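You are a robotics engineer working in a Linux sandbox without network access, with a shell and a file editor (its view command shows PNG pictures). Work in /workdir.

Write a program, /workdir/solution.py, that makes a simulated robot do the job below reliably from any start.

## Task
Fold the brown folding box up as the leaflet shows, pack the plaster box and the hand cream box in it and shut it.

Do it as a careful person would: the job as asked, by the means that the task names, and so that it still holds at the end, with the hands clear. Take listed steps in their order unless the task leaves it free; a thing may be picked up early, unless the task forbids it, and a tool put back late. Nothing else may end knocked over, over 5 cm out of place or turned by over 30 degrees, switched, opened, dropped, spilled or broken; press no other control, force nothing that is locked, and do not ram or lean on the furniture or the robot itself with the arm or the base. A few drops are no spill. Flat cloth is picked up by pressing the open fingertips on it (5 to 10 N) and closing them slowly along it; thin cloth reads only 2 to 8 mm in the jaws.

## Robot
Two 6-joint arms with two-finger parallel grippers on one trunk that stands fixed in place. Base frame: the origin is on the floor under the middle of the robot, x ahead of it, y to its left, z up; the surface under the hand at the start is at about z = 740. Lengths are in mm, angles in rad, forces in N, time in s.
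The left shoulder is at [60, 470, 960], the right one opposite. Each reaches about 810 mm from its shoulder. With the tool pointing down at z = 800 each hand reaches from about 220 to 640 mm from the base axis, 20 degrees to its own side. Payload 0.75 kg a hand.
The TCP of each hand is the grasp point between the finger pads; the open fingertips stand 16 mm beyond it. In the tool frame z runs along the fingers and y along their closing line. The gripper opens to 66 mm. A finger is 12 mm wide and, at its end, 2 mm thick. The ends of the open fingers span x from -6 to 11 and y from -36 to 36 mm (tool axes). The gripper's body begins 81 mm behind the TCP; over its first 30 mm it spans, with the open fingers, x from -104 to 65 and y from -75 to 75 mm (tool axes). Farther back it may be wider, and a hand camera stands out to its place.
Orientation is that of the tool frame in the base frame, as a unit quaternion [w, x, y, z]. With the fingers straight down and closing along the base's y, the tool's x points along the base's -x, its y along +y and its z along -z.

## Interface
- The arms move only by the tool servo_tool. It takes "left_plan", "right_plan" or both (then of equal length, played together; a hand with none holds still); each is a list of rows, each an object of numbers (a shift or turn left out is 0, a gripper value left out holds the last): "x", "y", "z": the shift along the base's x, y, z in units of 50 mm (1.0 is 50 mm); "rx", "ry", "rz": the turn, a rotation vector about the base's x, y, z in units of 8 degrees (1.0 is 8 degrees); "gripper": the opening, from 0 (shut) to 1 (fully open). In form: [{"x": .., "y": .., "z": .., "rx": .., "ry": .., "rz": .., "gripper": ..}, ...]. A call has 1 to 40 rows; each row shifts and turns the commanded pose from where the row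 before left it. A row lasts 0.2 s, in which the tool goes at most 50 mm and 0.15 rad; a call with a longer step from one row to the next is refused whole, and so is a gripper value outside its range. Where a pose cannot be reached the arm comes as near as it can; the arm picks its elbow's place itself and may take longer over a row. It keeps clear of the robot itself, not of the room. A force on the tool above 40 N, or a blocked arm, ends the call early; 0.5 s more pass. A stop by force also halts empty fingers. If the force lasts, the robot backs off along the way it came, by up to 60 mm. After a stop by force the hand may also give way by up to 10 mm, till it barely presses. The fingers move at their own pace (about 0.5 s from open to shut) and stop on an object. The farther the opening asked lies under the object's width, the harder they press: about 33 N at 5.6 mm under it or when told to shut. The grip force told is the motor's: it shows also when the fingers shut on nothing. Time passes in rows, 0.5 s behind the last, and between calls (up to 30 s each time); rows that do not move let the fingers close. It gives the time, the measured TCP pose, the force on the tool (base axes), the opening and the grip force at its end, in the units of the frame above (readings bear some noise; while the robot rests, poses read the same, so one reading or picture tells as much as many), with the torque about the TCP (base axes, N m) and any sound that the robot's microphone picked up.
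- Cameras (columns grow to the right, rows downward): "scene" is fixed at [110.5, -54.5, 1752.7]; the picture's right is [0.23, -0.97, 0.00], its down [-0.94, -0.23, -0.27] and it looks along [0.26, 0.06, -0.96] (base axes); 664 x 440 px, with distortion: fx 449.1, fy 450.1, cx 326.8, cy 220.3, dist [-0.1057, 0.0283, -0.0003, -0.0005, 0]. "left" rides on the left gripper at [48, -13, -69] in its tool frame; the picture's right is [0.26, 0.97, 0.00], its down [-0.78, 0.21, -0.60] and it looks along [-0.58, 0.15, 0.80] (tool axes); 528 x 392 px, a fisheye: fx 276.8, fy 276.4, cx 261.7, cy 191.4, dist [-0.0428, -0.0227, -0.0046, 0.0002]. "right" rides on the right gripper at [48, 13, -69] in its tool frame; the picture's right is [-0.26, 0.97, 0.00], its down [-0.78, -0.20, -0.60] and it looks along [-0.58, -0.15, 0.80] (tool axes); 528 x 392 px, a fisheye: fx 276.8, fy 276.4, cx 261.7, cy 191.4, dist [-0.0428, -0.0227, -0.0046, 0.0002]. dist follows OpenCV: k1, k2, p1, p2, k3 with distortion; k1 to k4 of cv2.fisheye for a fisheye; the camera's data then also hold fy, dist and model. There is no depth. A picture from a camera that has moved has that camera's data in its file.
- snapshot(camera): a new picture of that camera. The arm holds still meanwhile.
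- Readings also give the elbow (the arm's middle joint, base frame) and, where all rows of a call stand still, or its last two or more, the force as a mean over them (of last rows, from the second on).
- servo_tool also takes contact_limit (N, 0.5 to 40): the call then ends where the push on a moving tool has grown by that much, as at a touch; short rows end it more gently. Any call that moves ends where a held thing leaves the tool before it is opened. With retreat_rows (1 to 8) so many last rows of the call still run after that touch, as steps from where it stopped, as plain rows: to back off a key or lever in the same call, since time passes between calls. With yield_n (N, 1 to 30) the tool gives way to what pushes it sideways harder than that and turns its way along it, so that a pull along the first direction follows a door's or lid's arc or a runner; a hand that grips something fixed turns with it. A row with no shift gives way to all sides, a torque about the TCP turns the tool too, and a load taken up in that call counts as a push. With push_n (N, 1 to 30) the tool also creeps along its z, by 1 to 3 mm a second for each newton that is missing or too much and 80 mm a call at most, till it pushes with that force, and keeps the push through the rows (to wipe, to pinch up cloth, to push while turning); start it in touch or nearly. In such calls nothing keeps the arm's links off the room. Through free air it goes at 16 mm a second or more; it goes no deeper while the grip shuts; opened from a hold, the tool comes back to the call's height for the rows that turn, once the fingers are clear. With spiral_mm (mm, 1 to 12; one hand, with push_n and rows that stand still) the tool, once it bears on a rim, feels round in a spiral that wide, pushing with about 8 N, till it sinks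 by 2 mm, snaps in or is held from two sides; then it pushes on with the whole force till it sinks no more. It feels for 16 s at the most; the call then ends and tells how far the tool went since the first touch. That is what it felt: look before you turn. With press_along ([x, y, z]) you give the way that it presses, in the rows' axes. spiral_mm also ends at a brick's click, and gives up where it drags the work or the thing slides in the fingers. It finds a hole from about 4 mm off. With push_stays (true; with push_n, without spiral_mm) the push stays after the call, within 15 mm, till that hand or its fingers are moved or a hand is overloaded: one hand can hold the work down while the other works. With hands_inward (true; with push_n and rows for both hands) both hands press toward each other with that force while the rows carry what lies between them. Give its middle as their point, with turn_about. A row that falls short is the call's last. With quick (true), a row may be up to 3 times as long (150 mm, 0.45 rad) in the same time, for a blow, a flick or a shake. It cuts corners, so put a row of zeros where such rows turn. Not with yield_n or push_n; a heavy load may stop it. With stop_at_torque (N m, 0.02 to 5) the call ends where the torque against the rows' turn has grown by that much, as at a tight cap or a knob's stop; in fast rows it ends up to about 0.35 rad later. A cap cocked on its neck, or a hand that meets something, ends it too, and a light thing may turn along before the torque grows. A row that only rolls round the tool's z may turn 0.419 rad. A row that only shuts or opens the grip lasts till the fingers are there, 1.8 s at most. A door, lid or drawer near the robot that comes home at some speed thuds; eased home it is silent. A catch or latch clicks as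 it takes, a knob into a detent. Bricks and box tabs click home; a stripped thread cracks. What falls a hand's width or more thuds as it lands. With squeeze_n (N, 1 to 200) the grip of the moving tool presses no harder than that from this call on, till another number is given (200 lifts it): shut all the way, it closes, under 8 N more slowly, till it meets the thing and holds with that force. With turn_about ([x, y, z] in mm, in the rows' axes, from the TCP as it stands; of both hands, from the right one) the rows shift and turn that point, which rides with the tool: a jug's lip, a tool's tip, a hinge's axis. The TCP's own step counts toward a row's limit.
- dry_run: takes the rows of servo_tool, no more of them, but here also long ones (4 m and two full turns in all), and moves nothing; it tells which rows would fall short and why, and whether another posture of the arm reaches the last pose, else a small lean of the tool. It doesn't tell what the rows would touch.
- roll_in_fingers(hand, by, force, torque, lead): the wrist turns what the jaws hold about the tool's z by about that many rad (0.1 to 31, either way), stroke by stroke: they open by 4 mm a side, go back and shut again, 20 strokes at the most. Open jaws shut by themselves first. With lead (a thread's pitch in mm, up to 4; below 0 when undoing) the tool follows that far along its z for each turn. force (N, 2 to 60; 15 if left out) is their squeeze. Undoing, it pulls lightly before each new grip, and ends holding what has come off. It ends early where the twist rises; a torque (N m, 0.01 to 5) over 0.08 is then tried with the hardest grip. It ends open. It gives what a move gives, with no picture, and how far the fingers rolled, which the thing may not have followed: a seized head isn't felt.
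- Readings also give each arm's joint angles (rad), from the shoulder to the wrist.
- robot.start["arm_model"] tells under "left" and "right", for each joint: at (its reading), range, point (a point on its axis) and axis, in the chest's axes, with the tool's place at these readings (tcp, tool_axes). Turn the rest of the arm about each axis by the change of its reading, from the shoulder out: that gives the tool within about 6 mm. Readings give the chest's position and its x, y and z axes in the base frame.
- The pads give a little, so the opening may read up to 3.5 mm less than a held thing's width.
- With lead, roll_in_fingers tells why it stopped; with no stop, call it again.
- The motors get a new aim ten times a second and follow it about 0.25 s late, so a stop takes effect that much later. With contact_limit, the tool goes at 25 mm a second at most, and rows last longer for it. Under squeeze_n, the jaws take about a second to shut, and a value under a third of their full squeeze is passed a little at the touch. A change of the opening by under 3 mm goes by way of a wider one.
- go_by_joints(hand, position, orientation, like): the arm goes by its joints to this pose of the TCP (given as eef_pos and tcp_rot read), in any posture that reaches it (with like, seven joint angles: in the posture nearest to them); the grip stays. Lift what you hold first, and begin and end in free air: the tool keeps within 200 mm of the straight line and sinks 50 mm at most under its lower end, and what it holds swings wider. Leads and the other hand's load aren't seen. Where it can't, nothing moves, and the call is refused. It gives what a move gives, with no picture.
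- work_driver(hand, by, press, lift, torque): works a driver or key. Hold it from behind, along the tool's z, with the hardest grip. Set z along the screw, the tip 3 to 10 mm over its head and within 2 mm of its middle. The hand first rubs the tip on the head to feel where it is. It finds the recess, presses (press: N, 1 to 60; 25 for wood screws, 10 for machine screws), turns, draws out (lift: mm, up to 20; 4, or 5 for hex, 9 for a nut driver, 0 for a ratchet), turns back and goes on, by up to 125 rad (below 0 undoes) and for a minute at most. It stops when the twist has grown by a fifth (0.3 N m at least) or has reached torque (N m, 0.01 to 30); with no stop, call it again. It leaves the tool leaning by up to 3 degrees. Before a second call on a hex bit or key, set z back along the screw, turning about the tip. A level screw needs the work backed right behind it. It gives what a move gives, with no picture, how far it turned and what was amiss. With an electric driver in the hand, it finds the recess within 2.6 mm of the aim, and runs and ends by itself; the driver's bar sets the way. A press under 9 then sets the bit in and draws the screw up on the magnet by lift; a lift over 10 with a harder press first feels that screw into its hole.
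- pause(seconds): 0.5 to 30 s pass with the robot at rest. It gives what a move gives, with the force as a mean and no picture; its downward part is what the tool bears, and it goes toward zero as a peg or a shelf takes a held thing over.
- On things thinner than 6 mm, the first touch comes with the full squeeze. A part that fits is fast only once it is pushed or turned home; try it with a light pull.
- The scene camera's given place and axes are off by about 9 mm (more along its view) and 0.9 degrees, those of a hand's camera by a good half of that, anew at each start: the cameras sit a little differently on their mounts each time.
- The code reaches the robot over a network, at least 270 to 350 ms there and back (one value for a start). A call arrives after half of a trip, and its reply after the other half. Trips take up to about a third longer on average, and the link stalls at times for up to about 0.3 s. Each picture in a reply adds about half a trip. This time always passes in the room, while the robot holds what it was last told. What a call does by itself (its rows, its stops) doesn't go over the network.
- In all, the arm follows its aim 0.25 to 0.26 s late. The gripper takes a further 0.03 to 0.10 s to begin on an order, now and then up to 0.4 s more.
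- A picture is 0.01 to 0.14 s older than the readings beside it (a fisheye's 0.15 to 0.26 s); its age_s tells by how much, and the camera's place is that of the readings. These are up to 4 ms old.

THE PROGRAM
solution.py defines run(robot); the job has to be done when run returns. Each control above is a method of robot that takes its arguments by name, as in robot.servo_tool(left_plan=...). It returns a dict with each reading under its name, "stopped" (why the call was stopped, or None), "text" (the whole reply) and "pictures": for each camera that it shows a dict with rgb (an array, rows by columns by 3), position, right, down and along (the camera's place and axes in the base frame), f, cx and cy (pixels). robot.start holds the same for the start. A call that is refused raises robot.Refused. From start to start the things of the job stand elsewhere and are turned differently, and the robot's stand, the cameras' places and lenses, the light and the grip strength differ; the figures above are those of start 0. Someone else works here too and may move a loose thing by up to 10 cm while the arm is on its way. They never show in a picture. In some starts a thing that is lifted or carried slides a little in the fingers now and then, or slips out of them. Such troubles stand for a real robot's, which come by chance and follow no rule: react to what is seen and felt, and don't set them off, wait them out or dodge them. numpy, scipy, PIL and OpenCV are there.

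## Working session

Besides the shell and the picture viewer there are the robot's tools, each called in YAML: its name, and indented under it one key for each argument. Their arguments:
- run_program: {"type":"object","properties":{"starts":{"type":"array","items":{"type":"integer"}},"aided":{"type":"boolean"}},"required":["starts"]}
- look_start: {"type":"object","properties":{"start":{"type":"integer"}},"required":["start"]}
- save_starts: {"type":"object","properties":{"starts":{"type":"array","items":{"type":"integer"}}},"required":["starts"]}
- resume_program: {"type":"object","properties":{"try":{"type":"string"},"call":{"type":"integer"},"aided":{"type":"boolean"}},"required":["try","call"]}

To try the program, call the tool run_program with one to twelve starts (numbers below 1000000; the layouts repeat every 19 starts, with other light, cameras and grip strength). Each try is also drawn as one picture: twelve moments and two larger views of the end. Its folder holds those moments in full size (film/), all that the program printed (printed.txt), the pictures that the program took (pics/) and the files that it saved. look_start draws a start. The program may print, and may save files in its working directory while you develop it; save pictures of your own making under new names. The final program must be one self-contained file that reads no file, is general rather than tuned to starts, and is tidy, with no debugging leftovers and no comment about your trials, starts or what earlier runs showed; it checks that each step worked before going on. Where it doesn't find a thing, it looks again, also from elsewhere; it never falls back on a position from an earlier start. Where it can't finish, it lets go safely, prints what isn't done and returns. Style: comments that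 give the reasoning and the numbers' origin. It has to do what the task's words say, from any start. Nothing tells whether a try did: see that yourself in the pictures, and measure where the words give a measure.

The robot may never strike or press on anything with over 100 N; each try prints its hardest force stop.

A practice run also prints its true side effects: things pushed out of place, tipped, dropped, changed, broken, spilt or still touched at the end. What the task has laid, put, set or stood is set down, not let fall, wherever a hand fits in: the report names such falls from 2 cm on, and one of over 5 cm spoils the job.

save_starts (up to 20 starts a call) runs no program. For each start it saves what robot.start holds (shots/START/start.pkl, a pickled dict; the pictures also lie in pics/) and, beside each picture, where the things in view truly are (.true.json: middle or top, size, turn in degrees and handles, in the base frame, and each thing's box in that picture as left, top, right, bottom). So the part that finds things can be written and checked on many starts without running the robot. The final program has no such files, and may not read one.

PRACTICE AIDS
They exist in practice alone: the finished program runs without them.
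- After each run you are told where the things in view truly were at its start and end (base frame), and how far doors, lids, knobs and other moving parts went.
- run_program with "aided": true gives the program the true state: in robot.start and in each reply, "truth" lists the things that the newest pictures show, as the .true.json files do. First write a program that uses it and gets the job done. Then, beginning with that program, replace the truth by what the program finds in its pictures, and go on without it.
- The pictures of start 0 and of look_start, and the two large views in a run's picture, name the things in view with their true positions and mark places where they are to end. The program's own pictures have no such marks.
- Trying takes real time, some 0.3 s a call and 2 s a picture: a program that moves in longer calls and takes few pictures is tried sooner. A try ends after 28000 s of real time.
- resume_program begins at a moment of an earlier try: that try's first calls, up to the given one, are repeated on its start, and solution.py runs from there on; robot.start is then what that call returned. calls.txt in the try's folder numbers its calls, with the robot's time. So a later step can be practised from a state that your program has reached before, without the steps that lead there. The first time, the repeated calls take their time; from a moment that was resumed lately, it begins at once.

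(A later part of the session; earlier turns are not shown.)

run_program:
  starts: [215,222,78,13,88,91,244,90,225]
  aided: true

```text
start 215: the program ran to its end; ended at 1083 s after 438 calls; force stops 0; side effects: none; picture: runs/091_start215/film.png
truly, at the start (base frame, mm): brown folding box middle [412.0, 75.0, 741.0], turned 28.0 degrees; plaster box middle [567.0, -120.0, 751.0], turned -144.0 degrees; brown folding box inside top [412.0, 77.0, 743.0], turned 28.0 degrees; hand cream box middle [478.0, -262.0, 753.0], turned 107.0 degrees; brown folding box back wall middle [364.0, 167.0, 741.0], turned to -0.0 degrees (shut 90.0, open 0.0); brown folding box left back ear middle [265.0, 113.0, 741.0], turned to 0.0 degrees (shut 90.0, open 0.0); brown folding box lid middle [319.0, 253.0, 741.0], turned to -0.0 degrees (shut 90.0, open 0.0); brown folding box left lid wing middle [227.0, 209.0, 741.0], turned to 0.0 degrees (shut 90.0, open 0.0); brown folding box left side middle [312.0, 23.0, 741.0], turned to -0.0 degrees (shut 90.0, open 0.0); brown folding box left front ear middle [360.0, -68.0, 741.0], turned to -0.0 degrees (shut 90.0, open 0.0); brown folding box right back ear middle [465.0, 219.0, 741.0], turned to 0.0 degrees (shut 90.0, open 0.0); brown folding box right lid wing middle [408.0, 304.0, 741.0], turned to 0.0 degrees (shut 90.0, open 0.0); brown folding box right side middle [513.0, 128.0, 741.0], turned to -0.0 degrees (shut 90.0, open 0.0); brown folding box lid flap middle [275.0, 336.0, 741.0], turned to 0.0 degrees (shut 90.0, open 0.0); brown folding box front wall middle [461.0, -16.0, 741.0], turned to -0.0 degrees (shut 90.0, open 0.0); brown folding box inner wall middle [488.0, -68.0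, 741.0], turned to -0.0 degrees (shut 90.0, open 0.0)
truly, at the end (base frame, mm): brown folding box wall top middle [401.0, 2.0, 794.0], turned to 91.3 degrees (shut 90.0, open 0.0); brown folding box front wall middle [401.0, -1.0, 768.0], turned to 89.5 degrees (shut 90.0, open 0.0); brown folding box back wall middle [390.0, 153.0, 768.0], turned to 87.7 degrees (shut 90.0, open 0.0); brown folding box inner wall middle [400.0, 6.0, 768.0], turned to 88.0 degrees (shut 90.0, open 0.0); brown folding box lid flap middle [400.0, 10.0, 768.0], turned to 85.7 degrees (shut 90.0, open 0.0); brown folding box lid middle [395.0, 82.0, 792.0], turned to 94.0 degrees (shut 90.0, open 0.0); brown folding box left lid wing middle [314.0, 74.0, 772.0], turned to 92.6 degrees (shut 90.0, open 0.0); brown folding box right lid wing middle [476.0, 85.0, 772.0], turned to 93.1 degrees (shut 90.0, open 0.0); brown folding box left side middle [309.0, 69.0, 768.0], turned to 90.2 degrees (shut 90.0, open 0.0); brown folding box right side middle [482.0, 81.0, 768.0], turned to 90.3 degrees (shut 90.0, open 0.0); leaflet middle [731.0, 191.0, 873.0], turned -90.0 degrees; yellow-taped parcel middle [338.0, -385.0, 761.0], turned -93.0 degrees; green face cloth middle [458.0, 583.0, 758.0], its own corners [[379.0, 585.0, 745.0], [461.0, 515.0, 743.0], [606.0, 630.0, 743.0], [356.0, 632.0, 743.0]], 39% lying open; orange-taped parcel middle [338.0, -478.0, 766.0], turned -87.0 degrees
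truly, parts that move: brown folding box back wall turns from 90 (shut) to 0 (open) degrees: -0 at the start, -1.7 to 90.5 on the way, 87.7 at the end; brown folding box left back ear turns from 90 (shut) to 0 (open) degrees: 0 at the start, -69.4 to 149.1 on the way, 89.5 at the end; brown folding box lid turns from 90 (shut) to 0 (open) degrees: -0 at the start, -0.5 to 94 on the way, 94 at the end; brown folding box left lid wing turns from 90 (shut) to 0 (open) degrees: 0 at the start, 0 to 156.1 on the way, 92.6 at the end; brown folding box left side turns from 90 (shut) to 0 (open) degrees: -0 at the start, -0 to 160.3 on the way, 90.2 at the end; brown folding box left front ear turns from 90 (shut) to 0 (open) degrees: -0 at the start, -76.3 to 149.5 on the way, 89.6 at the end; brown folding box right back ear turns from 90 (shut) to 0 (open) degrees: 0 at the start, -72.3 to 150.9 on the way, 89.5 at the end; brown folding box right lid wing turns from 90 (shut) to 0 (open) degrees: 0 at the start, 0 to 156.9 on the way, 93.1 at the end
Trying to lay the blank out: the box does not slide to where both hands reach it.

start 222: the program ran to its end; ended at 1007 s after 412 calls; force stops 0; side effects: none; picture: runs/091_start222/film.png
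truly, at the start (base frame, mm): brown folding box middle [463.0, 143.0, 741.0], turned 22.0 degrees; plaster box middle [507.0, -172.0, 751.0], turned -128.0 degrees; brown folding box inside top [462.0, 144.0, 743.0], turned 22.0 degrees; hand cream box middle [383.0, -90.0, 753.0], turned 152.0 degrees; green-taped parcel middle [338.0, -707.0, 768.0], turned -89.0 degrees; red-taped parcel middle [338.0, -614.0, 765.0], turned -88.0 degrees; purple-taped parcel middle [338.0, -521.0, 763.0], turned -91.0 degrees; brown folding box left back ear middle [320.0, 196.0, 741.0], turned to 0.0 degrees (shut 90.0, open 0.0); brown folding box back wall middle [425.0, 239.0, 741.0], turned to -0.0 degrees (shut 90.0, open 0.0); brown folding box left lid wing middle [292.0, 295.0, 741.0], turned to 0.0 degrees (shut 90.0, open 0.0); brown folding box lid middle [388.0, 330.0, 741.0], turned to 0.0 degrees (shut 90.0, open 0.0); brown folding box left side middle [358.0, 101.0, 741.0], turned to -0.0 degrees (shut 90.0, open 0.0); route basket middle [515.0, -520.0, 787.0], turned -90.0 degrees; orange-taped parcel middle [338.0, -428.0, 766.0], turned -87.0 degrees; brown folding box right back ear middle [530.0, 280.0, 741.0], turned to 0.0 degrees (shut 90.0, open 0.0); brown folding box lid flap middle [353.0, 416.0, 741.0], turned to 0.0 degrees (shut 90.0, open 0.0)
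truly, at the end (base frame, mm): brown folding box middle [387.0, 67.0, 741.0], turned 2.0 degrees; brown folding box wall top middle [390.0, -6.0, 794.0], turned to 94.8 degrees (shut 90.0, open 0.0); brown folding box front wall middle [390.0, -10.0, 768.0], turned to 89.5 degrees (shut 90.0, open 0.0); brown folding box inner wall middle [389.0, -3.0, 768.0], turned to 84.4 degrees (shut 90.0, open 0.0); brown folding box back wall middle [385.0, 145.0, 768.0], turned to 87.8 degrees (shut 90.0, open 0.0); brown folding box lid flap middle [389.0, 2.0, 766.0], turned to 85.1 degrees (shut 90.0, open 0.0); brown folding box lid middle [387.0, 74.0, 791.0], turned to 94.6 degrees (shut 90.0, open 0.0); brown folding box right lid wing middle [468.0, 74.0, 771.0], turned to 92.8 degrees (shut 90.0, open 0.0); brown folding box right side middle [474.0, 70.0, 768.0], turned to 90.7 degrees (shut 90.0, open 0.0); brown folding box left side middle [301.0, 65.0, 768.0], turned to 90.1 degrees (shut 90.0, open 0.0); yellow-taped parcel middle [338.0, -335.0, 761.0], turned -93.0 degrees; leaflet middle [740.0, 139.0, 873.0], turned -74.0 degrees; orange-taped parcel middle [338.0, -428.0, 766.0], turned -87.0 degrees
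truly, parts that move: brown folding box left back ear turns from 90 (shut) to 0 (open) degrees: 0 at the start, -71.3 to 150.1 on the way, 89.5 at the end; brown folding box back wall turns from 90 (shut) to 0 (open) degrees: -0 at the start, -1.8 to 90.5 on the way, 87.8 at the end; brown folding box left lid wing turns from 90 (shut) to 0 (open) degrees: 0 at the start, 0 to 155.8 on the way, 92.4 at the end; brown folding box lid turns from 90 (shut) to 0 (open) degrees: 0 at the start, -0.6 to 94.6 on the way, 94.6 at the end; brown folding box left side turns from 90 (shut) to 0 (open) degrees: -0 at the start, -0 to 160.6 on the way, 90.1 at the end; brown folding box right back ear turns from 90 (shut) to 0 (open) degrees: 0 at the start, -71.3 to 150.6 on the way, 89.5 at the end; brown folding box lid flap turns from 90 (shut) to 0 (open) degrees: 0 at the start, -61.4 to 119.8 on the way, 85.1 at the end; brown folding box right lid wing turns from 90 (shut) to 0 (open) degrees: 0 at the start, 0 to 156.5 on the way, 92.8 at the end

start 78: the program ran to its end; ended at 987 s after 406 calls; force stops 0; side effects: none; picture: runs/091_start78/film.png
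truly, at the start (base frame, mm): brown folding box middle [440.0, -8.0, 741.0], turned 11.0 degrees; plaster box middle [527.0, -322.0, 751.0], turned 170.0 degrees; brown folding box inside top [440.0, -6.0, 743.0], turned 11.0 degrees; hand cream box middle [338.0, -326.0, 753.0], turned 142.0 degrees; brown folding box left back ear middle [309.0, 70.0, 741.0], turned to 0.0 degrees (shut 90.0, open 0.0); brown folding box left side middle [329.0, -30.0, 741.0], turned to -0.0 degrees (shut 90.0, open 0.0); brown folding box left lid wing middle [299.0, 172.0, 741.0], turned to 0.0 degrees (shut 90.0, open 0.0); brown folding box back wall middle [420.0, 94.0, 741.0], turned to -0.0 degrees (shut 90.0, open 0.0); brown folding box inner wall middle [473.0, -167.0, 741.0], turned to -0.0 degrees (shut 90.0, open 0.0); brown folding box left front ear middle [350.0, -131.0, 741.0], turned to -0.0 degrees (shut 90.0, open 0.0); brown folding box wall top middle [467.0, -138.0, 741.0], turned to -0.0 degrees (shut 90.0, open 0.0); brown folding box lid middle [400.0, 190.0, 741.0], turned to 0.0 degrees (shut 90.0, open 0.0); yellow-taped parcel middle [338.0, -535.0, 761.0], turned -93.0 degrees; brown folding box front wall middle [461.0, -109.0, 741.0], turned to -0.0 degrees (shut 90.0, open 0.0); brown folding box right back ear middle [531.0, 115.0, 741.0], turned to 0.0 degrees (shut 90.0, open 0.0); brown folding box lid flap middle [382.0, 281.0, 741.0], turned to 0.0 degrees (shut 90.0, open 0.0)
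truly, at the end (base frame, mm): brown folding box wall top middle [392.0, -4.0, 794.0], turned to 94.8 degrees (shut 90.0, open 0.0); brown folding box front wall middle [392.0, -8.0, 768.0], turned to 89.5 degrees (shut 90.0, open 0.0); brown folding box back wall middle [387.0, 147.0, 768.0], turned to 87.7 degrees (shut 90.0, open 0.0); brown folding box inner wall middle [392.0, 0.0, 768.0], turned to 84.4 degrees (shut 90.0, open 0.0); brown folding box lid flap middle [391.0, 4.0, 767.0], turned to 85.5 degrees (shut 90.0, open 0.0); brown folding box lid middle [389.0, 76.0, 792.0], turned to 94.3 degrees (shut 90.0, open 0.0); brown folding box right lid wing middle [470.0, 76.0, 772.0], turned to 92.9 degrees (shut 90.0, open 0.0); brown folding box left side middle [303.0, 67.0, 768.0], turned to 90.1 degrees (shut 90.0, open 0.0); brown folding box right side middle [476.0, 72.0, 768.0], turned to 90.2 degrees (shut 90.0, open 0.0); green face cloth middle [455.0, 436.0, 757.0], its own corners [[365.0, 393.0, 743.0], [449.0, 344.0, 743.0], [608.0, 483.0, 743.0], [352.0, 493.0, 744.0]], 43% lying open; leaflet middle [759.0, -26.0, 873.0], turned -76.0 degrees
truly, parts that move: brown folding box left back ear turns from 90 (shut) to 0 (open) degrees: 0 at the start, -71.3 to 151.8 on the way, 89.5 at the end; brown folding box left side turns from 90 (shut) to 0 (open) degrees: -0 at the start, -0 to 160.4 on the way, 90.1 at the end; brown folding box left lid wing turns from 90 (shut) to 0 (open) degrees: 0 at the start, -0.2 to 157.5 on the way, 93.3 at the end; brown folding box back wall turns from 90 (shut) to 0 (open) degrees: -0 at the start, -4.9 to 90.5 on the way, 87.7 at the end; brown folding box inner wall turns from 90 (shut) to 0 (open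) degrees: -0 at the start, -2.8 to 108.4 on the way, 84.4 at the end; brown folding box left front ear turns from 90 (shut) to 0 (open) degrees: -0 at the start, -76.7 to 149.6 on the way, 89.6 at the end; brown folding box wall top turns from 90 (shut) to 0 (open) degrees: -0 at the start, -0.2 to 97.6 on the way, 94.8 at the end; brown folding box lid turns from 90 (shut) to 0 (open) degrees: 0 at the start, -3.8 to 94.3 on the way, 94.3 at the end

start 13: the program ran to its end; ended at 1044 s after 443 calls; force stops 0; side effects: none; picture: runs/091_start13/film.png
truly, at the start (base frame, mm): brown folding box middle [463.0, 143.0, 741.0], turned 22.0 degrees; plaster box middle [507.0, -172.0, 751.0], turned -128.0 degrees; brown folding box inside top [462.0, 145.0, 743.0], turned 22.0 degrees; hand cream box middle [383.0, -90.0, 753.0], turned 152.0 degrees; yellow-taped parcel middle [338.0, -335.0, 761.0], turned -93.0 degrees; brown folding box left side middle [358.0, 101.0, 741.0], turned to -0.0 degrees (shut 90.0, open 0.0); brown folding box left back ear middle [320.0, 196.0, 741.0], turned to 0.0 degrees (shut 90.0, open 0.0); brown folding box left front ear middle [396.0, 6.0, 741.0], turned to -0.0 degrees (shut 90.0, open 0.0); brown folding box back wall middle [425.0, 239.0, 741.0], turned to -0.0 degrees (shut 90.0, open 0.0); brown folding box left lid wing middle [292.0, 295.0, 741.0], turned to 0.0 degrees (shut 90.0, open 0.0); brown folding box inner wall middle [524.0, -8.0, 741.0], turned to -0.0 degrees (shut 90.0, open 0.0); brown folding box wall top middle [513.0, 19.0, 741.0], turned to -0.0 degrees (shut 90.0, open 0.0); orange-taped parcel middle [338.0, -428.0, 766.0], turned -87.0 degrees; brown folding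 box front wall middle [502.0, 47.0, 741.0], turned to -0.0 degrees (shut 90.0, open 0.0); brown folding box lid middle [388.0, 330.0, 741.0], turned to 0.0 degrees (shut 90.0, open 0.0); brown folding box right side middle [568.0, 185.0, 741.0], turned to -0.0 degrees (shut 90.0, open 0.0)
truly, at the end (base frame, mm): brown folding box wall top middle [388.0, -13.0, 794.0], turned to 94.6 degrees (shut 90.0, open 0.0); brown folding box front wall middle [388.0, -17.0, 768.0], turned to 89.5 degrees (shut 90.0, open 0.0); brown folding box back wall middle [389.0, 138.0, 768.0], turned to 87.7 degrees (shut 90.0, open 0.0); brown folding box inner wall middle [388.0, -10.0, 768.0], turned to 84.6 degrees (shut 90.0, open 0.0); brown folding box lid flap middle [389.0, -5.0, 768.0], turned to 85.7 degrees (shut 90.0, open 0.0); brown folding box lid middle [389.0, 67.0, 792.0], turned to 94.1 degrees (shut 90.0, open 0.0); brown folding box right lid wing middle [470.0, 64.0, 772.0], turned to 92.5 degrees (shut 90.0, open 0.0); brown folding box left side middle [302.0, 61.0, 768.0], turned to 90.0 degrees (shut 90.0, open 0.0); brown folding box right side middle [475.0, 59.0, 768.0], turned to 90.1 degrees (shut 90.0, open 0.0); yellow-taped parcel middle [338.0, -335.0, 761.0], turned -93.0 degrees; leaflet middle [740.0, 139.0, 873.0], turned -74.0 degrees; orange-taped parcel middle [338.0, -428.0, 766.0], turned -87.0 degrees
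truly, parts that move: brown folding box left side turns from 90 (shut) to 0 (open) degrees: -0 at the start, -0 to 160.2 on the way, 90 at the end; brown folding box left back ear turns from 90 (shut) to 0 (open) degrees: 0 at the start, -70.3 to 150.4 on the way, 89.5 at the end; brown folding box left front ear turns from 90 (shut) to 0 (open) degrees: -0 at the start, -76.1 to 149.2 on the way, 89.6 at the end; brown folding box back wall turns from 90 (shut) to 0 (open) degrees: -0 at the start, -1.8 to 90.5 on the way, 87.7 at the end; brown folding box left lid wing turns from 90 (shut) to 0 (open) degrees: 0 at the start, -0.5 to 155.3 on the way, 92.2 at the end; brown folding box inner wall turns from 90 (shut) to 0 (open) degrees: -0 at the start, -3.8 to 107.9 on the way, 84.6 at the end; brown folding box wall top turns from 90 (shut) to 0 (open) degrees: -0 at the start, -0.1 to 97.5 on the way, 94.6 at the end; brown folding box front wall turns from 90 (shut) to 0 (open) degrees: -0 at the start, -0 to 90.5 on the way, 89.5 at the end

start 88: the program ran to its end; ended at 1049 s after 447 calls; force stops 0; side effects: none; picture: runs/091_start88/film.png
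truly, at the start (base frame, mm): brown folding box middle [425.0, 147.0, 741.0], turned 23.0 degrees; plaster box middle [501.0, -161.0, 751.0], turned 13.0 degrees; brown folding box inside top [424.0, 148.0, 743.0], turned 23.0 degrees; hand cream box middle [357.0, -140.0, 753.0], turned 13.0 degrees; green-taped parcel middle [338.0, -707.0, 768.0], turned -89.0 degrees; red-taped parcel middle [338.0, -614.0, 765.0], turned -88.0 degrees; brown folding box left side middle [321.0, 102.0, 741.0], turned to -0.0 degrees (shut 90.0, open 0.0); brown folding box left back ear middle [281.0, 196.0, 741.0], turned to 0.0 degrees (shut 90.0, open 0.0); purple-taped parcel middle [338.0, -521.0, 763.0], turned -91.0 degrees; brown folding box left front ear middle [362.0, 8.0, 741.0], turned to -0.0 degrees (shut 90.0, open 0.0); route basket middle [515.0, -520.0, 787.0], turned -90.0 degrees; brown folding box back wall middle [384.0, 242.0, 741.0], turned to -0.0 degrees (shut 90.0, open 0.0); brown folding box left lid wing middle [250.0, 294.0, 741.0], turned to 0.0 degrees (shut 90.0, open 0.0); brown folding box front wall middle [466.0, 52.0, 741.0], turned to -0.0 degrees (shut 90.0, open 0.0); brown folding box wall top middle [478.0, 24.0, 741.0], turned to -0.0 degrees (shut 90.0, open 0.0); brown folding box lid middle [346.0, 332.0, 741.0], turned to 0.0 degrees (shut 90.0, open 0.0)
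truly, at the end (base frame, mm): brown folding box wall top middle [386.0, -1.0, 794.0], turned to 94.5 degrees (shut 90.0, open 0.0); brown folding box back wall middle [384.0, 150.0, 768.0], turned to 87.6 degrees (shut 90.0, open 0.0); brown folding box front wall middle [386.0, -4.0, 768.0], turned to 89.5 degrees (shut 90.0, open 0.0); brown folding box lid flap middle [385.0, 7.0, 773.0], turned to 87.6 degrees (shut 90.0, open 0.0); brown folding box inner wall middle [385.0, 3.0, 768.0], turned to 84.7 degrees (shut 90.0, open 0.0); brown folding box lid middle [385.0, 80.0, 795.0], turned to 92.0 degrees (shut 90.0, open 0.0); brown folding box left lid wing middle [303.0, 75.0, 775.0], turned to 92.0 degrees (shut 90.0, open 0.0); brown folding box right lid wing middle [466.0, 77.0, 775.0], turned to 92.5 degrees (shut 90.0, open 0.0); brown folding box left side middle [298.0, 72.0, 768.0], turned to 90.1 degrees (shut 90.0, open 0.0); brown folding box right side middle [471.0, 73.0, 768.0], turned to 90.1 degrees (shut 90.0, open 0.0); yellow-taped parcel middle [338.0, -335.0, 761.0], turned -93.0 degrees; leaflet middle [711.0, 94.0, 873.0], turned -95.0 degrees; orange-taped parcel middle [338.0, -428.0, 766.0], turned -87.0 degrees
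truly, parts that move: brown folding box left side turns from 90 (shut) to 0 (open) degrees: -0 at the start, -0 to 160.4 on the way, 90.1 at the end; brown folding box left back ear turns from 90 (shut) to 0 (open) degrees: 0 at the start, -69.9 to 149 on the way, 89.4 at the end; brown folding box left front ear turns from 90 (shut) to 0 (open) degrees: -0 at the start, -76.7 to 149.1 on the way, 89.6 at the end; brown folding box back wall turns from 90 (shut) to 0 (open) degrees: -0 at the start, -1.7 to 90.5 on the way, 87.6 at the end; brown folding box left lid wing turns from 90 (shut) to 0 (open) degrees: 0 at the start, 0 to 155.7 on the way, 92 at the end; brown folding box front wall turns from 90 (shut) to 0 (open) degrees: -0 at the start, -0 to 90.5 on the way, 89.5 at the end; brown folding box wall top turns from 90 (shut) to 0 (open) degrees: -0 at the start, -0.7 to 97.6 on the way, 94.5 at the end; brown folding box lid turns from 90 (shut) to 0 (open) degrees: 0 at the start, -0.6 to 92 on the way, 92 at the end
Trying to shut the lid: the flap is at 62 degrees.

start 91: the program ran to its end; ended at 948 s after 388 calls; force stops 0; side effects: none; picture: runs/091_start91/film.png
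truly, at the start (base frame, mm): brown folding box middle [434.0, 47.0, 741.0], turned -10.0 degrees; plaster box middle [287.0, -292.0, 751.0], turned 76.0 degrees; brown folding box inside top [434.0, 49.0, 743.0], turned -10.0 degrees; hand cream box middle [613.0, -180.0, 753.0], turned 54.0 degrees; brown folding box left side middle [323.0, 67.0, 741.0], turned to -0.0 degrees (shut 90.0, open 0.0); brown folding box left front ear middle [305.0, -34.0, 741.0], turned to -0.0 degrees (shut 90.0, open 0.0); brown folding box left back ear middle [340.0, 168.0, 741.0], turned to 0.0 degrees (shut 90.0, open 0.0); brown folding box front wall middle [416.0, -54.0, 741.0], turned to -0.0 degrees (shut 90.0, open 0.0); brown folding box back wall middle [452.0, 149.0, 741.0], turned to -0.0 degrees (shut 90.0, open 0.0); brown folding box wall top middle [411.0, -84.0, 741.0], turned to -0.0 degrees (shut 90.0, open 0.0); yellow-taped parcel middle [338.0, -435.0, 761.0], turned -93.0 degrees; brown folding box inner wall middle [406.0, -113.0, 741.0], turned to -0.0 degrees (shut 90.0, open 0.0); brown folding box right side middle [545.0, 28.0, 741.0], turned to -0.0 degrees (shut 90.0, open 0.0); brown folding box left lid wing middle [368.0, 266.0, 741.0], turned to 0.0 degrees (shut 90.0, open 0.0); brown folding box right front ear middle [528.0, -73.0, 741.0], turned to -0.0 degrees (shut 90.0, open 0.0); brown folding box lid middle [469.0, 246.0, 741.0], turned to 0.0 degrees (shut 90.0, open 0.0)
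truly, at the end (base frame, mm): brown folding box wall top middle [385.0, -3.0, 794.0], turned to 94.8 degrees (shut 90.0, open 0.0); brown folding box back wall middle [379.0, 148.0, 768.0], turned to 87.7 degrees (shut 90.0, open 0.0); brown folding box front wall middle [385.0, -6.0, 768.0], turned to 89.5 degrees (shut 90.0, open 0.0); brown folding box inner wall middle [384.0, 1.0, 768.0], turned to 84.4 degrees (shut 90.0, open 0.0); brown folding box lid flap middle [384.0, 6.0, 767.0], turned to 85.5 degrees (shut 90.0, open 0.0); brown folding box lid middle [381.0, 78.0, 792.0], turned to 94.3 degrees (shut 90.0, open 0.0); brown folding box left lid wing middle [300.0, 72.0, 772.0], turned to 92.3 degrees (shut 90.0, open 0.0); brown folding box right lid wing middle [463.0, 78.0, 772.0], turned to 92.6 degrees (shut 90.0, open 0.0); brown folding box left side middle [295.0, 67.0, 768.0], turned to 90.1 degrees (shut 90.0, open 0.0); brown folding box right side middle [468.0, 74.0, 768.0], turned to 90.1 degrees (shut 90.0, open 0.0); leaflet middle [712.0, 157.0, 873.0], turned -94.0 degrees; green face cloth middle [458.0, 533.0, 758.0], its own corners [[379.0, 535.0, 745.0], [461.0, 465.0, 743.0], [606.0, 580.0, 743.0], [356.0, 582.0, 743.0]], 39% lying open; yellow-taped parcel middle [338.0, -435.0, 761.0], turned -93.0 degrees
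truly, parts that move: brown folding box left side turns from 90 (shut) to 0 (open) degrees: -0 at the start, -0 to 160.4 on the way, 90.1 at the end; brown folding box left front ear turns from 90 (shut) to 0 (open) degrees: -0 at the start, -76.6 to 151.9 on the way, 89.6 at the end; brown folding box left back ear turns from 90 (shut) to 0 (open) degrees: 0 at the start, -70.4 to 152.4 on the way, 89.5 at the end; brown folding box front wall turns from 90 (shut) to 0 (open) degrees: -0 at the start, -0 to 90.5 on the way, 89.5 at the end; brown folding box back wall turns from 90 (shut) to 0 (open) degrees: -0 at the start, -1.8 to 90.5 on the way, 87.7 at the end; brown folding box wall top turns from 90 (shut) to 0 (open) degrees: -0 at the start, -0.7 to 97.5 on the way, 94.8 at the end; brown folding box inner wall turns from 90 (shut) to 0 (open) degrees: -0 at the start, -3.3 to 109.4 on the way, 84.4 at the end; brown folding box right side turns from 90 (shut) to 0 (open) degrees: -0 at the start, -0 to 160.7 on the way, 90.1 at the end

start 244: the program ran to its end; ended at 964 s after 380 calls; force stops 0; side effects: none; picture: runs/091_start244/film.png
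truly, at the start (base frame, mm): brown folding box middle [362.0, 34.0, 741.0], turned 5.0 degrees; plaster box middle [445.0, -274.0, 751.0], turned 85.0 degrees; brown folding box inside top [362.0, 36.0, 743.0], turned 5.0 degrees; hand cream box middle [326.0, -396.0, 753.0], turned -168.0 degrees; brown folding box left side middle [249.0, 25.0, 741.0], turned to -0.0 degrees (shut 90.0, open 0.0); brown folding box inner wall middle [375.0, -128.0, 741.0], turned to -0.0 degrees (shut 90.0, open 0.0); brown folding box left front ear middle [258.0, -77.0, 741.0], turned to -0.0 degrees (shut 90.0, open 0.0); brown folding box left back ear middle [241.0, 127.0, 741.0], turned to 0.0 degrees (shut 90.0, open 0.0); brown folding box wall top middle [373.0, -99.0, 741.0], turned to -0.0 degrees (shut 90.0, open 0.0); brown folding box front wall middle [370.0, -69.0, 741.0], turned to -0.0 degrees (shut 90.0, open 0.0); brown folding box back wall middle [354.0, 137.0, 741.0], turned to -0.0 degrees (shut 90.0, open 0.0); yellow-taped parcel middle [338.0, -485.0, 761.0], turned -93.0 degrees; brown folding box right side middle [475.0, 43.0, 741.0], turned to -0.0 degrees (shut 90.0, open 0.0); brown folding box left lid wing middle [244.0, 230.0, 741.0], turned to 0.0 degrees (shut 90.0, open 0.0); brown folding box right front ear middle [483.0, -59.0, 741.0], turned to -0.0 degrees (shut 90.0, open 0.0); brown folding box right back ear middle [467.0, 145.0, 741.0], turned to 0.0 degrees (shut 90.0, open 0.0)
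truly, at the end (base frame, mm): brown folding box wall top middle [393.0, 0.0, 795.0], turned to 81.5 degrees (shut 90.0, open 0.0); brown folding box back wall middle [380.0, 151.0, 768.0], turned to 87.7 degrees (shut 90.0, open 0.0); brown folding box front wall middle [393.0, -3.0, 768.0], turned to 89.5 degrees (shut 90.0, open 0.0); brown folding box inner wall middle [393.0, 4.0, 769.0], turned to 97.6 degrees (shut 90.0, open 0.0); brown folding box lid flap middle [392.0, 8.0, 769.0], turned to 86.1 degrees (shut 90.0, open 0.0); brown folding box lid middle [386.0, 80.0, 793.0], turned to 93.7 degrees (shut 90.0, open 0.0); brown folding box right lid wing middle [467.0, 85.0, 772.0], turned to 92.8 degrees (shut 90.0, open 0.0); brown folding box left lid wing middle [305.0, 71.0, 772.0], turned to 92.4 degrees (shut 90.0, open 0.0); brown folding box left side middle [300.0, 66.0, 768.0], turned to 89.5 degrees (shut 90.0, open 0.0); brown folding box right side middle [473.0, 81.0, 768.0], turned to 90.2 degrees (shut 90.0, open 0.0); green face cloth middle [458.0, 483.0, 758.0], its own corners [[379.0, 486.0, 745.0], [461.0, 415.0, 743.0], [606.0, 530.0, 743.0], [356.0, 532.0, 743.0]], 39% lying open; leaflet middle [788.0, 52.0, 873.0], turned -94.0 degrees; yellow-taped parcel middle [338.0, -485.0, 761.0], turned -93.0 degrees
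truly, parts that move: brown folding box left side turns from 90 (shut) to 0 (open) degrees: -0 at the start, -0 to 160.6 on the way, 89.5 at the end; brown folding box inner wall turns from 90 (shut) to 0 (open) degrees: -0 at the start, -3.5 to 108.1 on the way, 97.6 at the end; brown folding box left front ear turns from 90 (shut) to 0 (open) degrees: -0 at the start, -77.2 to 148.4 on the way, 89.6 at the end; brown folding box left back ear turns from 90 (shut) to 0 (open) degrees: 0 at the start, -70.8 to 150.6 on the way, 89.5 at the end; brown folding box wall top turns from 90 (shut) to 0 (open) degrees: -0 at the start, -0.5 to 97.5 on the way, 81.5 at the end; brown folding box front wall turns from 90 (shut) to 0 (open) degrees: -0 at the start, -0 to 90.5 on the way, 89.5 at the end; brown folding box back wall turns from 90 (shut) to 0 (open) degrees: -0 at the start, -1.7 to 90.5 on the way, 87.7 at the end; brown folding box right side turns from 90 (shut) to 0 (open) degrees: -0 at the start, -0 to 160.5 on the way, 90.2 at the end

start 90: the program ran to its end; ended at 989 s after 400 calls; force stops 0; side effects: none; picture: runs/091_start90/film.png
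truly, at the start (base frame, mm): brown folding box middle [420.0, 69.0, 741.0], turned -14.0 degrees; plaster box middle [548.0, -192.0, 751.0], turned 93.0 degrees; brown folding box inside top [421.0, 70.0, 743.0], turned -14.0 degrees; hand cream box middle [367.0, -225.0, 753.0], turned -145.0 degrees; brown folding box left side middle [310.0, 96.0, 741.0], turned to -0.0 degrees (shut 90.0, open 0.0); brown folding box left front ear middle [286.0, -3.0, 741.0], turned to -0.0 degrees (shut 90.0, open 0.0); brown folding box left back ear middle [336.0, 196.0, 741.0], turned to 0.0 degrees (shut 90.0, open 0.0); brown folding box front wall middle [395.0, -32.0, 741.0], turned to -0.0 degrees (shut 90.0, open 0.0); brown folding box back wall middle [445.0, 169.0, 741.0], turned to -0.0 degrees (shut 90.0, open 0.0); brown folding box wall top middle [388.0, -61.0, 741.0], turned to -0.0 degrees (shut 90.0, open 0.0); brown folding box inner wall middle [381.0, -89.0, 741.0], turned to -0.0 degrees (shut 90.0, open 0.0); yellow-taped parcel middle [388.0, -335.0, 761.0], turned -93.0 degrees; brown folding box right side middle [530.0, 41.0, 741.0], turned to -0.0 degrees (shut 90.0, open 0.0); brown folding box right front ear middle [505.0, -58.0, 741.0], turned to -0.0 degrees (shut 90.0, open 0.0); brown folding box left lid wing middle [371.0, 292.0, 741.0], turned to 0.0 degrees (shut 90.0, open 0.0); brown folding box right back ear middle [555.0, 140.0, 741.0], turned to 0.0 degrees (shut 90.0, open 0.0)
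truly, at the end (base frame, mm): brown folding box wall top middle [384.0, -1.0, 794.0], turned to 91.4 degrees (shut 90.0, open 0.0); brown folding box back wall middle [374.0, 150.0, 768.0], turned to 87.7 degrees (shut 90.0, open 0.0); brown folding box front wall middle [385.0, -4.0, 768.0], turned to 89.5 degrees (shut 90.0, open 0.0); brown folding box inner wall middle [384.0, 3.0, 768.0], turned to 87.9 degrees (shut 90.0, open 0.0); brown folding box lid flap middle [384.0, 8.0, 768.0], turned to 85.6 degrees (shut 90.0, open 0.0); brown folding box lid middle [379.0, 80.0, 792.0], turned to 94.2 degrees (shut 90.0, open 0.0); brown folding box right lid wing middle [460.0, 83.0, 772.0], turned to 92.5 degrees (shut 90.0, open 0.0); brown folding box left lid wing middle [298.0, 72.0, 772.0], turned to 92.3 degrees (shut 90.0, open 0.0); brown folding box right side middle [466.0, 78.0, 768.0], turned to 90.1 degrees (shut 90.0, open 0.0); brown folding box left side middle [293.0, 67.0, 768.0], turned to 90.1 degrees (shut 90.0, open 0.0); yellow-taped parcel middle [388.0, -335.0, 761.0], turned -93.0 degrees; orange-taped parcel middle [388.0, -428.0, 766.0], turned -87.0 degrees; leaflet middle [754.0, 92.0, 873.0], turned -93.0 degrees
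truly, parts that move: brown folding box left side turns from 90 (shut) to 0 (open) degrees: -0 at the start, -0 to 160.6 on the way, 90.1 at the end; brown folding box left front ear turns from 90 (shut) to 0 (open) degrees: -0 at the start, -77.4 to 148.7 on the way, 89.6 at the end; brown folding box left back ear turns from 90 (shut) to 0 (open) degrees: 0 at the start, -71.1 to 152.5 on the way, 89.5 at the end; brown folding box front wall turns from 90 (shut) to 0 (open) degrees: -0 at the start, -0 to 90.5 on the way, 89.5 at the end; brown folding box back wall turns from 90 (shut) to 0 (open) degrees: -0 at the start, -1.8 to 90.5 on the way, 87.7 at the end; brown folding box wall top turns from 90 (shut) to 0 (open) degrees: -0 at the start, -0.5 to 97.6 on the way, 91.4 at the end; brown folding box inner wall turns from 90 (shut) to 0 (open) degrees: -0 at the start, -2.8 to 108.4 on the way, 87.9 at the end; brown folding box right side turns from 90 (shut) to 0 (open) degrees: -0 at the start, -0 to 160.2 on the way, 90.1 at the end

start 225: the program ran to its end; ended at 945 s after 378 calls; force stops 0; side effects: none; picture: runs/091_start225/film.png
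truly, at the start (base frame, mm): brown folding box middle [362.0, 34.0, 741.0], turned 5.0 degrees; plaster box middle [445.0, -274.0, 751.0], turned 85.0 degrees; brown folding box inside top [362.0, 36.0, 743.0], turned 5.0 degrees; hand cream box middle [326.0, -396.0, 753.0], turned -168.0 degrees; brown folding box back wall middle [354.0, 137.0, 741.0], turned to -0.0 degrees (shut 90.0, open 0.0); brown folding box left side middle [249.0, 25.0, 741.0], turned to -0.0 degrees (shut 90.0, open 0.0); brown folding box front wall middle [370.0, -69.0, 741.0], turned to -0.0 degrees (shut 90.0, open 0.0); brown folding box right side middle [475.0, 43.0, 741.0], turned to -0.0 degrees (shut 90.0, open 0.0); brown folding box left back ear middle [241.0, 127.0, 741.0], turned to 0.0 degrees (shut 90.0, open 0.0); brown folding box wall top middle [373.0, -99.0, 741.0], turned to -0.0 degrees (shut 90.0, open 0.0); brown folding box right back ear middle [467.0, 145.0, 741.0], turned to 0.0 degrees (shut 90.0, open 0.0); brown folding box left front ear middle [258.0, -77.0, 741.0], turned to -0.0 degrees (shut 90.0, open 0.0); brown folding box right front ear middle [483.0, -59.0, 741.0], turned to -0.0 degrees (shut 90.0, open 0.0); brown folding box inner wall middle [375.0, -128.0, 741.0], turned to -0.0 degrees (shut 90.0, open 0.0); brown folding box lid middle [346.0, 235.0, 741.0], turned to 0.0 degrees (shut 90.0, open 0.0); brown folding box left lid wing middle [244.0, 230.0, 741.0], turned to 0.0 degrees (shut 90.0, open 0.0)
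truly, at the end (base frame, mm): brown folding box wall top middle [394.0, -1.0, 795.0], turned to 82.5 degrees (shut 90.0, open 0.0); brown folding box back wall middle [383.0, 150.0, 768.0], turned to 87.7 degrees (shut 90.0, open 0.0); brown folding box front wall middle [394.0, -5.0, 768.0], turned to 89.5 degrees (shut 90.0, open 0.0); brown folding box inner wall middle [393.0, 2.0, 769.0], turned to 96.7 degrees (shut 90.0, open 0.0); brown folding box lid flap middle [393.0, 7.0, 769.0], turned to 86.0 degrees (shut 90.0, open 0.0); brown folding box lid middle [388.0, 79.0, 793.0], turned to 93.8 degrees (shut 90.0, open 0.0); brown folding box right lid wing middle [469.0, 82.0, 772.0], turned to 92.6 degrees (shut 90.0, open 0.0); brown folding box left lid wing middle [307.0, 71.0, 772.0], turned to 92.4 degrees (shut 90.0, open 0.0); brown folding box right side middle [475.0, 78.0, 768.0], turned to 90.0 degrees (shut 90.0, open 0.0); brown folding box left side middle [302.0, 66.0, 768.0], turned to 90.0 degrees (shut 90.0, open 0.0); green face cloth middle [458.0, 483.0, 758.0], its own corners [[379.0, 485.0, 745.0], [461.0, 415.0, 743.0], [606.0, 530.0, 743.0], [356.0, 532.0, 743.0]], 39% lying open; leaflet middle [788.0, 51.0, 873.0], turned -94.0 degrees; yellow-taped parcel middle [338.0, -485.0, 761.0], turned -93.0 degrees
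truly, parts that move: brown folding box back wall turns from 90 (shut) to 0 (open) degrees: -0 at the start, -1.7 to 90.5 on the way, 87.7 at the end; brown folding box left side turns from 90 (shut) to 0 (open) degrees: -0 at the start, -0 to 160.4 on the way, 90 at the end; brown folding box front wall turns from 90 (shut) to 0 (open) degrees: -0 at the start, -0 to 90.5 on the way, 89.5 at the end; brown folding box right side turns from 90 (shut) to 0 (open) degrees: -0 at the start, -0 to 160.3 on the way, 90 at the end; brown folding box left back ear turns from 90 (shut) to 0 (open) degrees: 0 at the start, -70.1 to 151.2 on the way, 89.5 at the end; brown folding box wall top turns from 90 (shut) to 0 (open) degrees: -0 at the start, -0.6 to 97.7 on the way, 82.5 at the end; brown folding box right back ear turns from 90 (shut) to 0 (open) degrees: 0 at the start, -71.6 to 150 on the way, 89.5 at the end; brown folding box left front ear turns from 90 (shut) to 0 (open) degrees: -0 at the start, -76.6 to 149 on the way, 89.6 at the end
```

```bash
cd /workdir; E=1 dev/sm 087
```

```text
## 087* grep: /workdir/runs/087*/log.txt: No such file or directory
grep: /workdir/runs/087*/log.txt: No such file or directory
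grep: /workdir/runs/087*/log.txt: No such file or directory
```

```bash
cd /workdir; ls; wc -l src/*; E=1 dev/sm 091 | head -80
```

```text
dev
pics
runs
shots
solution.py
src
start0
tmp
      0 src/__pycache__
     67 src/a_geometry.py
    268 src/b_arm.py
    132 src/c_box.py
    207 src/d_vision.py
    130 src/e_eyes.py
    449 src/f_fold.py
    227 src/g_pack.py
     85 src/h_job.py
   1565 total
## 091_start13 443  14 shut the lid t=1001
443 END {front 90 top 95 inner 85 back 88 lid 94 flap 86 NS 90 NFE 90 NBE 90 NW 92 FS 90 FFE 90 FBE 90 FW 92 x 389 y 62 yaw 0}
## 091_start215 438  14 shut the lid t=995
65 Trouble('the box does not slide to where both hands reach it') ['prepare:40', 'centre:62']
438 END {front 90 top 91 inner 88 back 88 lid 94 flap 86 NS 90 NFE 90 NBE 90 NW 93 FS 90 FFE 90 FBE 90 FW 93 x 395 y 77 yaw 4}
## 091_start222 412  14 shut the lid t=949
412 END {front 90 top 95 inner 84 back 88 lid 95 flap 85 NS 90 NFE 90 NBE 90 NW 92 FS 91 FFE 90 FBE 90 FW 93 x 387 y 69 yaw 2}
## 091_start225 378  14 shut the lid t=844
378 END {front 90 top 82 inner 97 back 88 lid 94 flap 86 NS 90 NFE 90 NBE 90 NW 92 FS 90 FFE 90 FBE 90 FW 93 x 388 y 73 yaw 4}
## 091_start244 380  14 shut the lid t=895
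380 END {front 90 top 82 inner 98 back 88 lid 94 flap 86 NS 90 NFE 90 NBE 90 NW 92 FS 90 FFE 90 FBE 90 FW 93 x 386 y 75 yaw 5}
## 091_start78 406  14 shut the lid t=991
406 END {front 90 top 95 inner 84 back 88 lid 94 flap 86 NS 90 NFE 90 NBE 90 NW 93 FS 90 FFE 90 FBE 90 FW 93 x 390 y 71 yaw 2}
## 091_start88 447  14 shut the lid t=994
431 Trouble('the flap is at 62 degrees') ['shut:441', 'tuck_flap:434', 'require:130']
447 END {front 90 top 94 inner 85 back 88 lid 92 flap 88 NS 90 NFE 90 NBE 89 NW 92 FS 90 FFE 90 FBE 89 FW 92 x 382 y 68 yaw 0}
## 091_start90 400  14 shut the lid t=916
400 END {front 90 top 91 inner 88 back 88 lid 94 flap 86 NS 90 NFE 90 NBE 90 NW 92 FS 90 FFE 90 FBE 90 FW 92 x 379 y 74 yaw 4}
## 091_start91 388  14 shut the lid t=882
388 END {front 90 top 95 inner 84 back 88 lid 94 flap 86 NS 90 NFE 90 NBE 90 NW 92 FS 90 FFE 90 FBE 90 FW 93 x 382 y 72 yaw 2}wc: src/__pycache__: Is a directory
```

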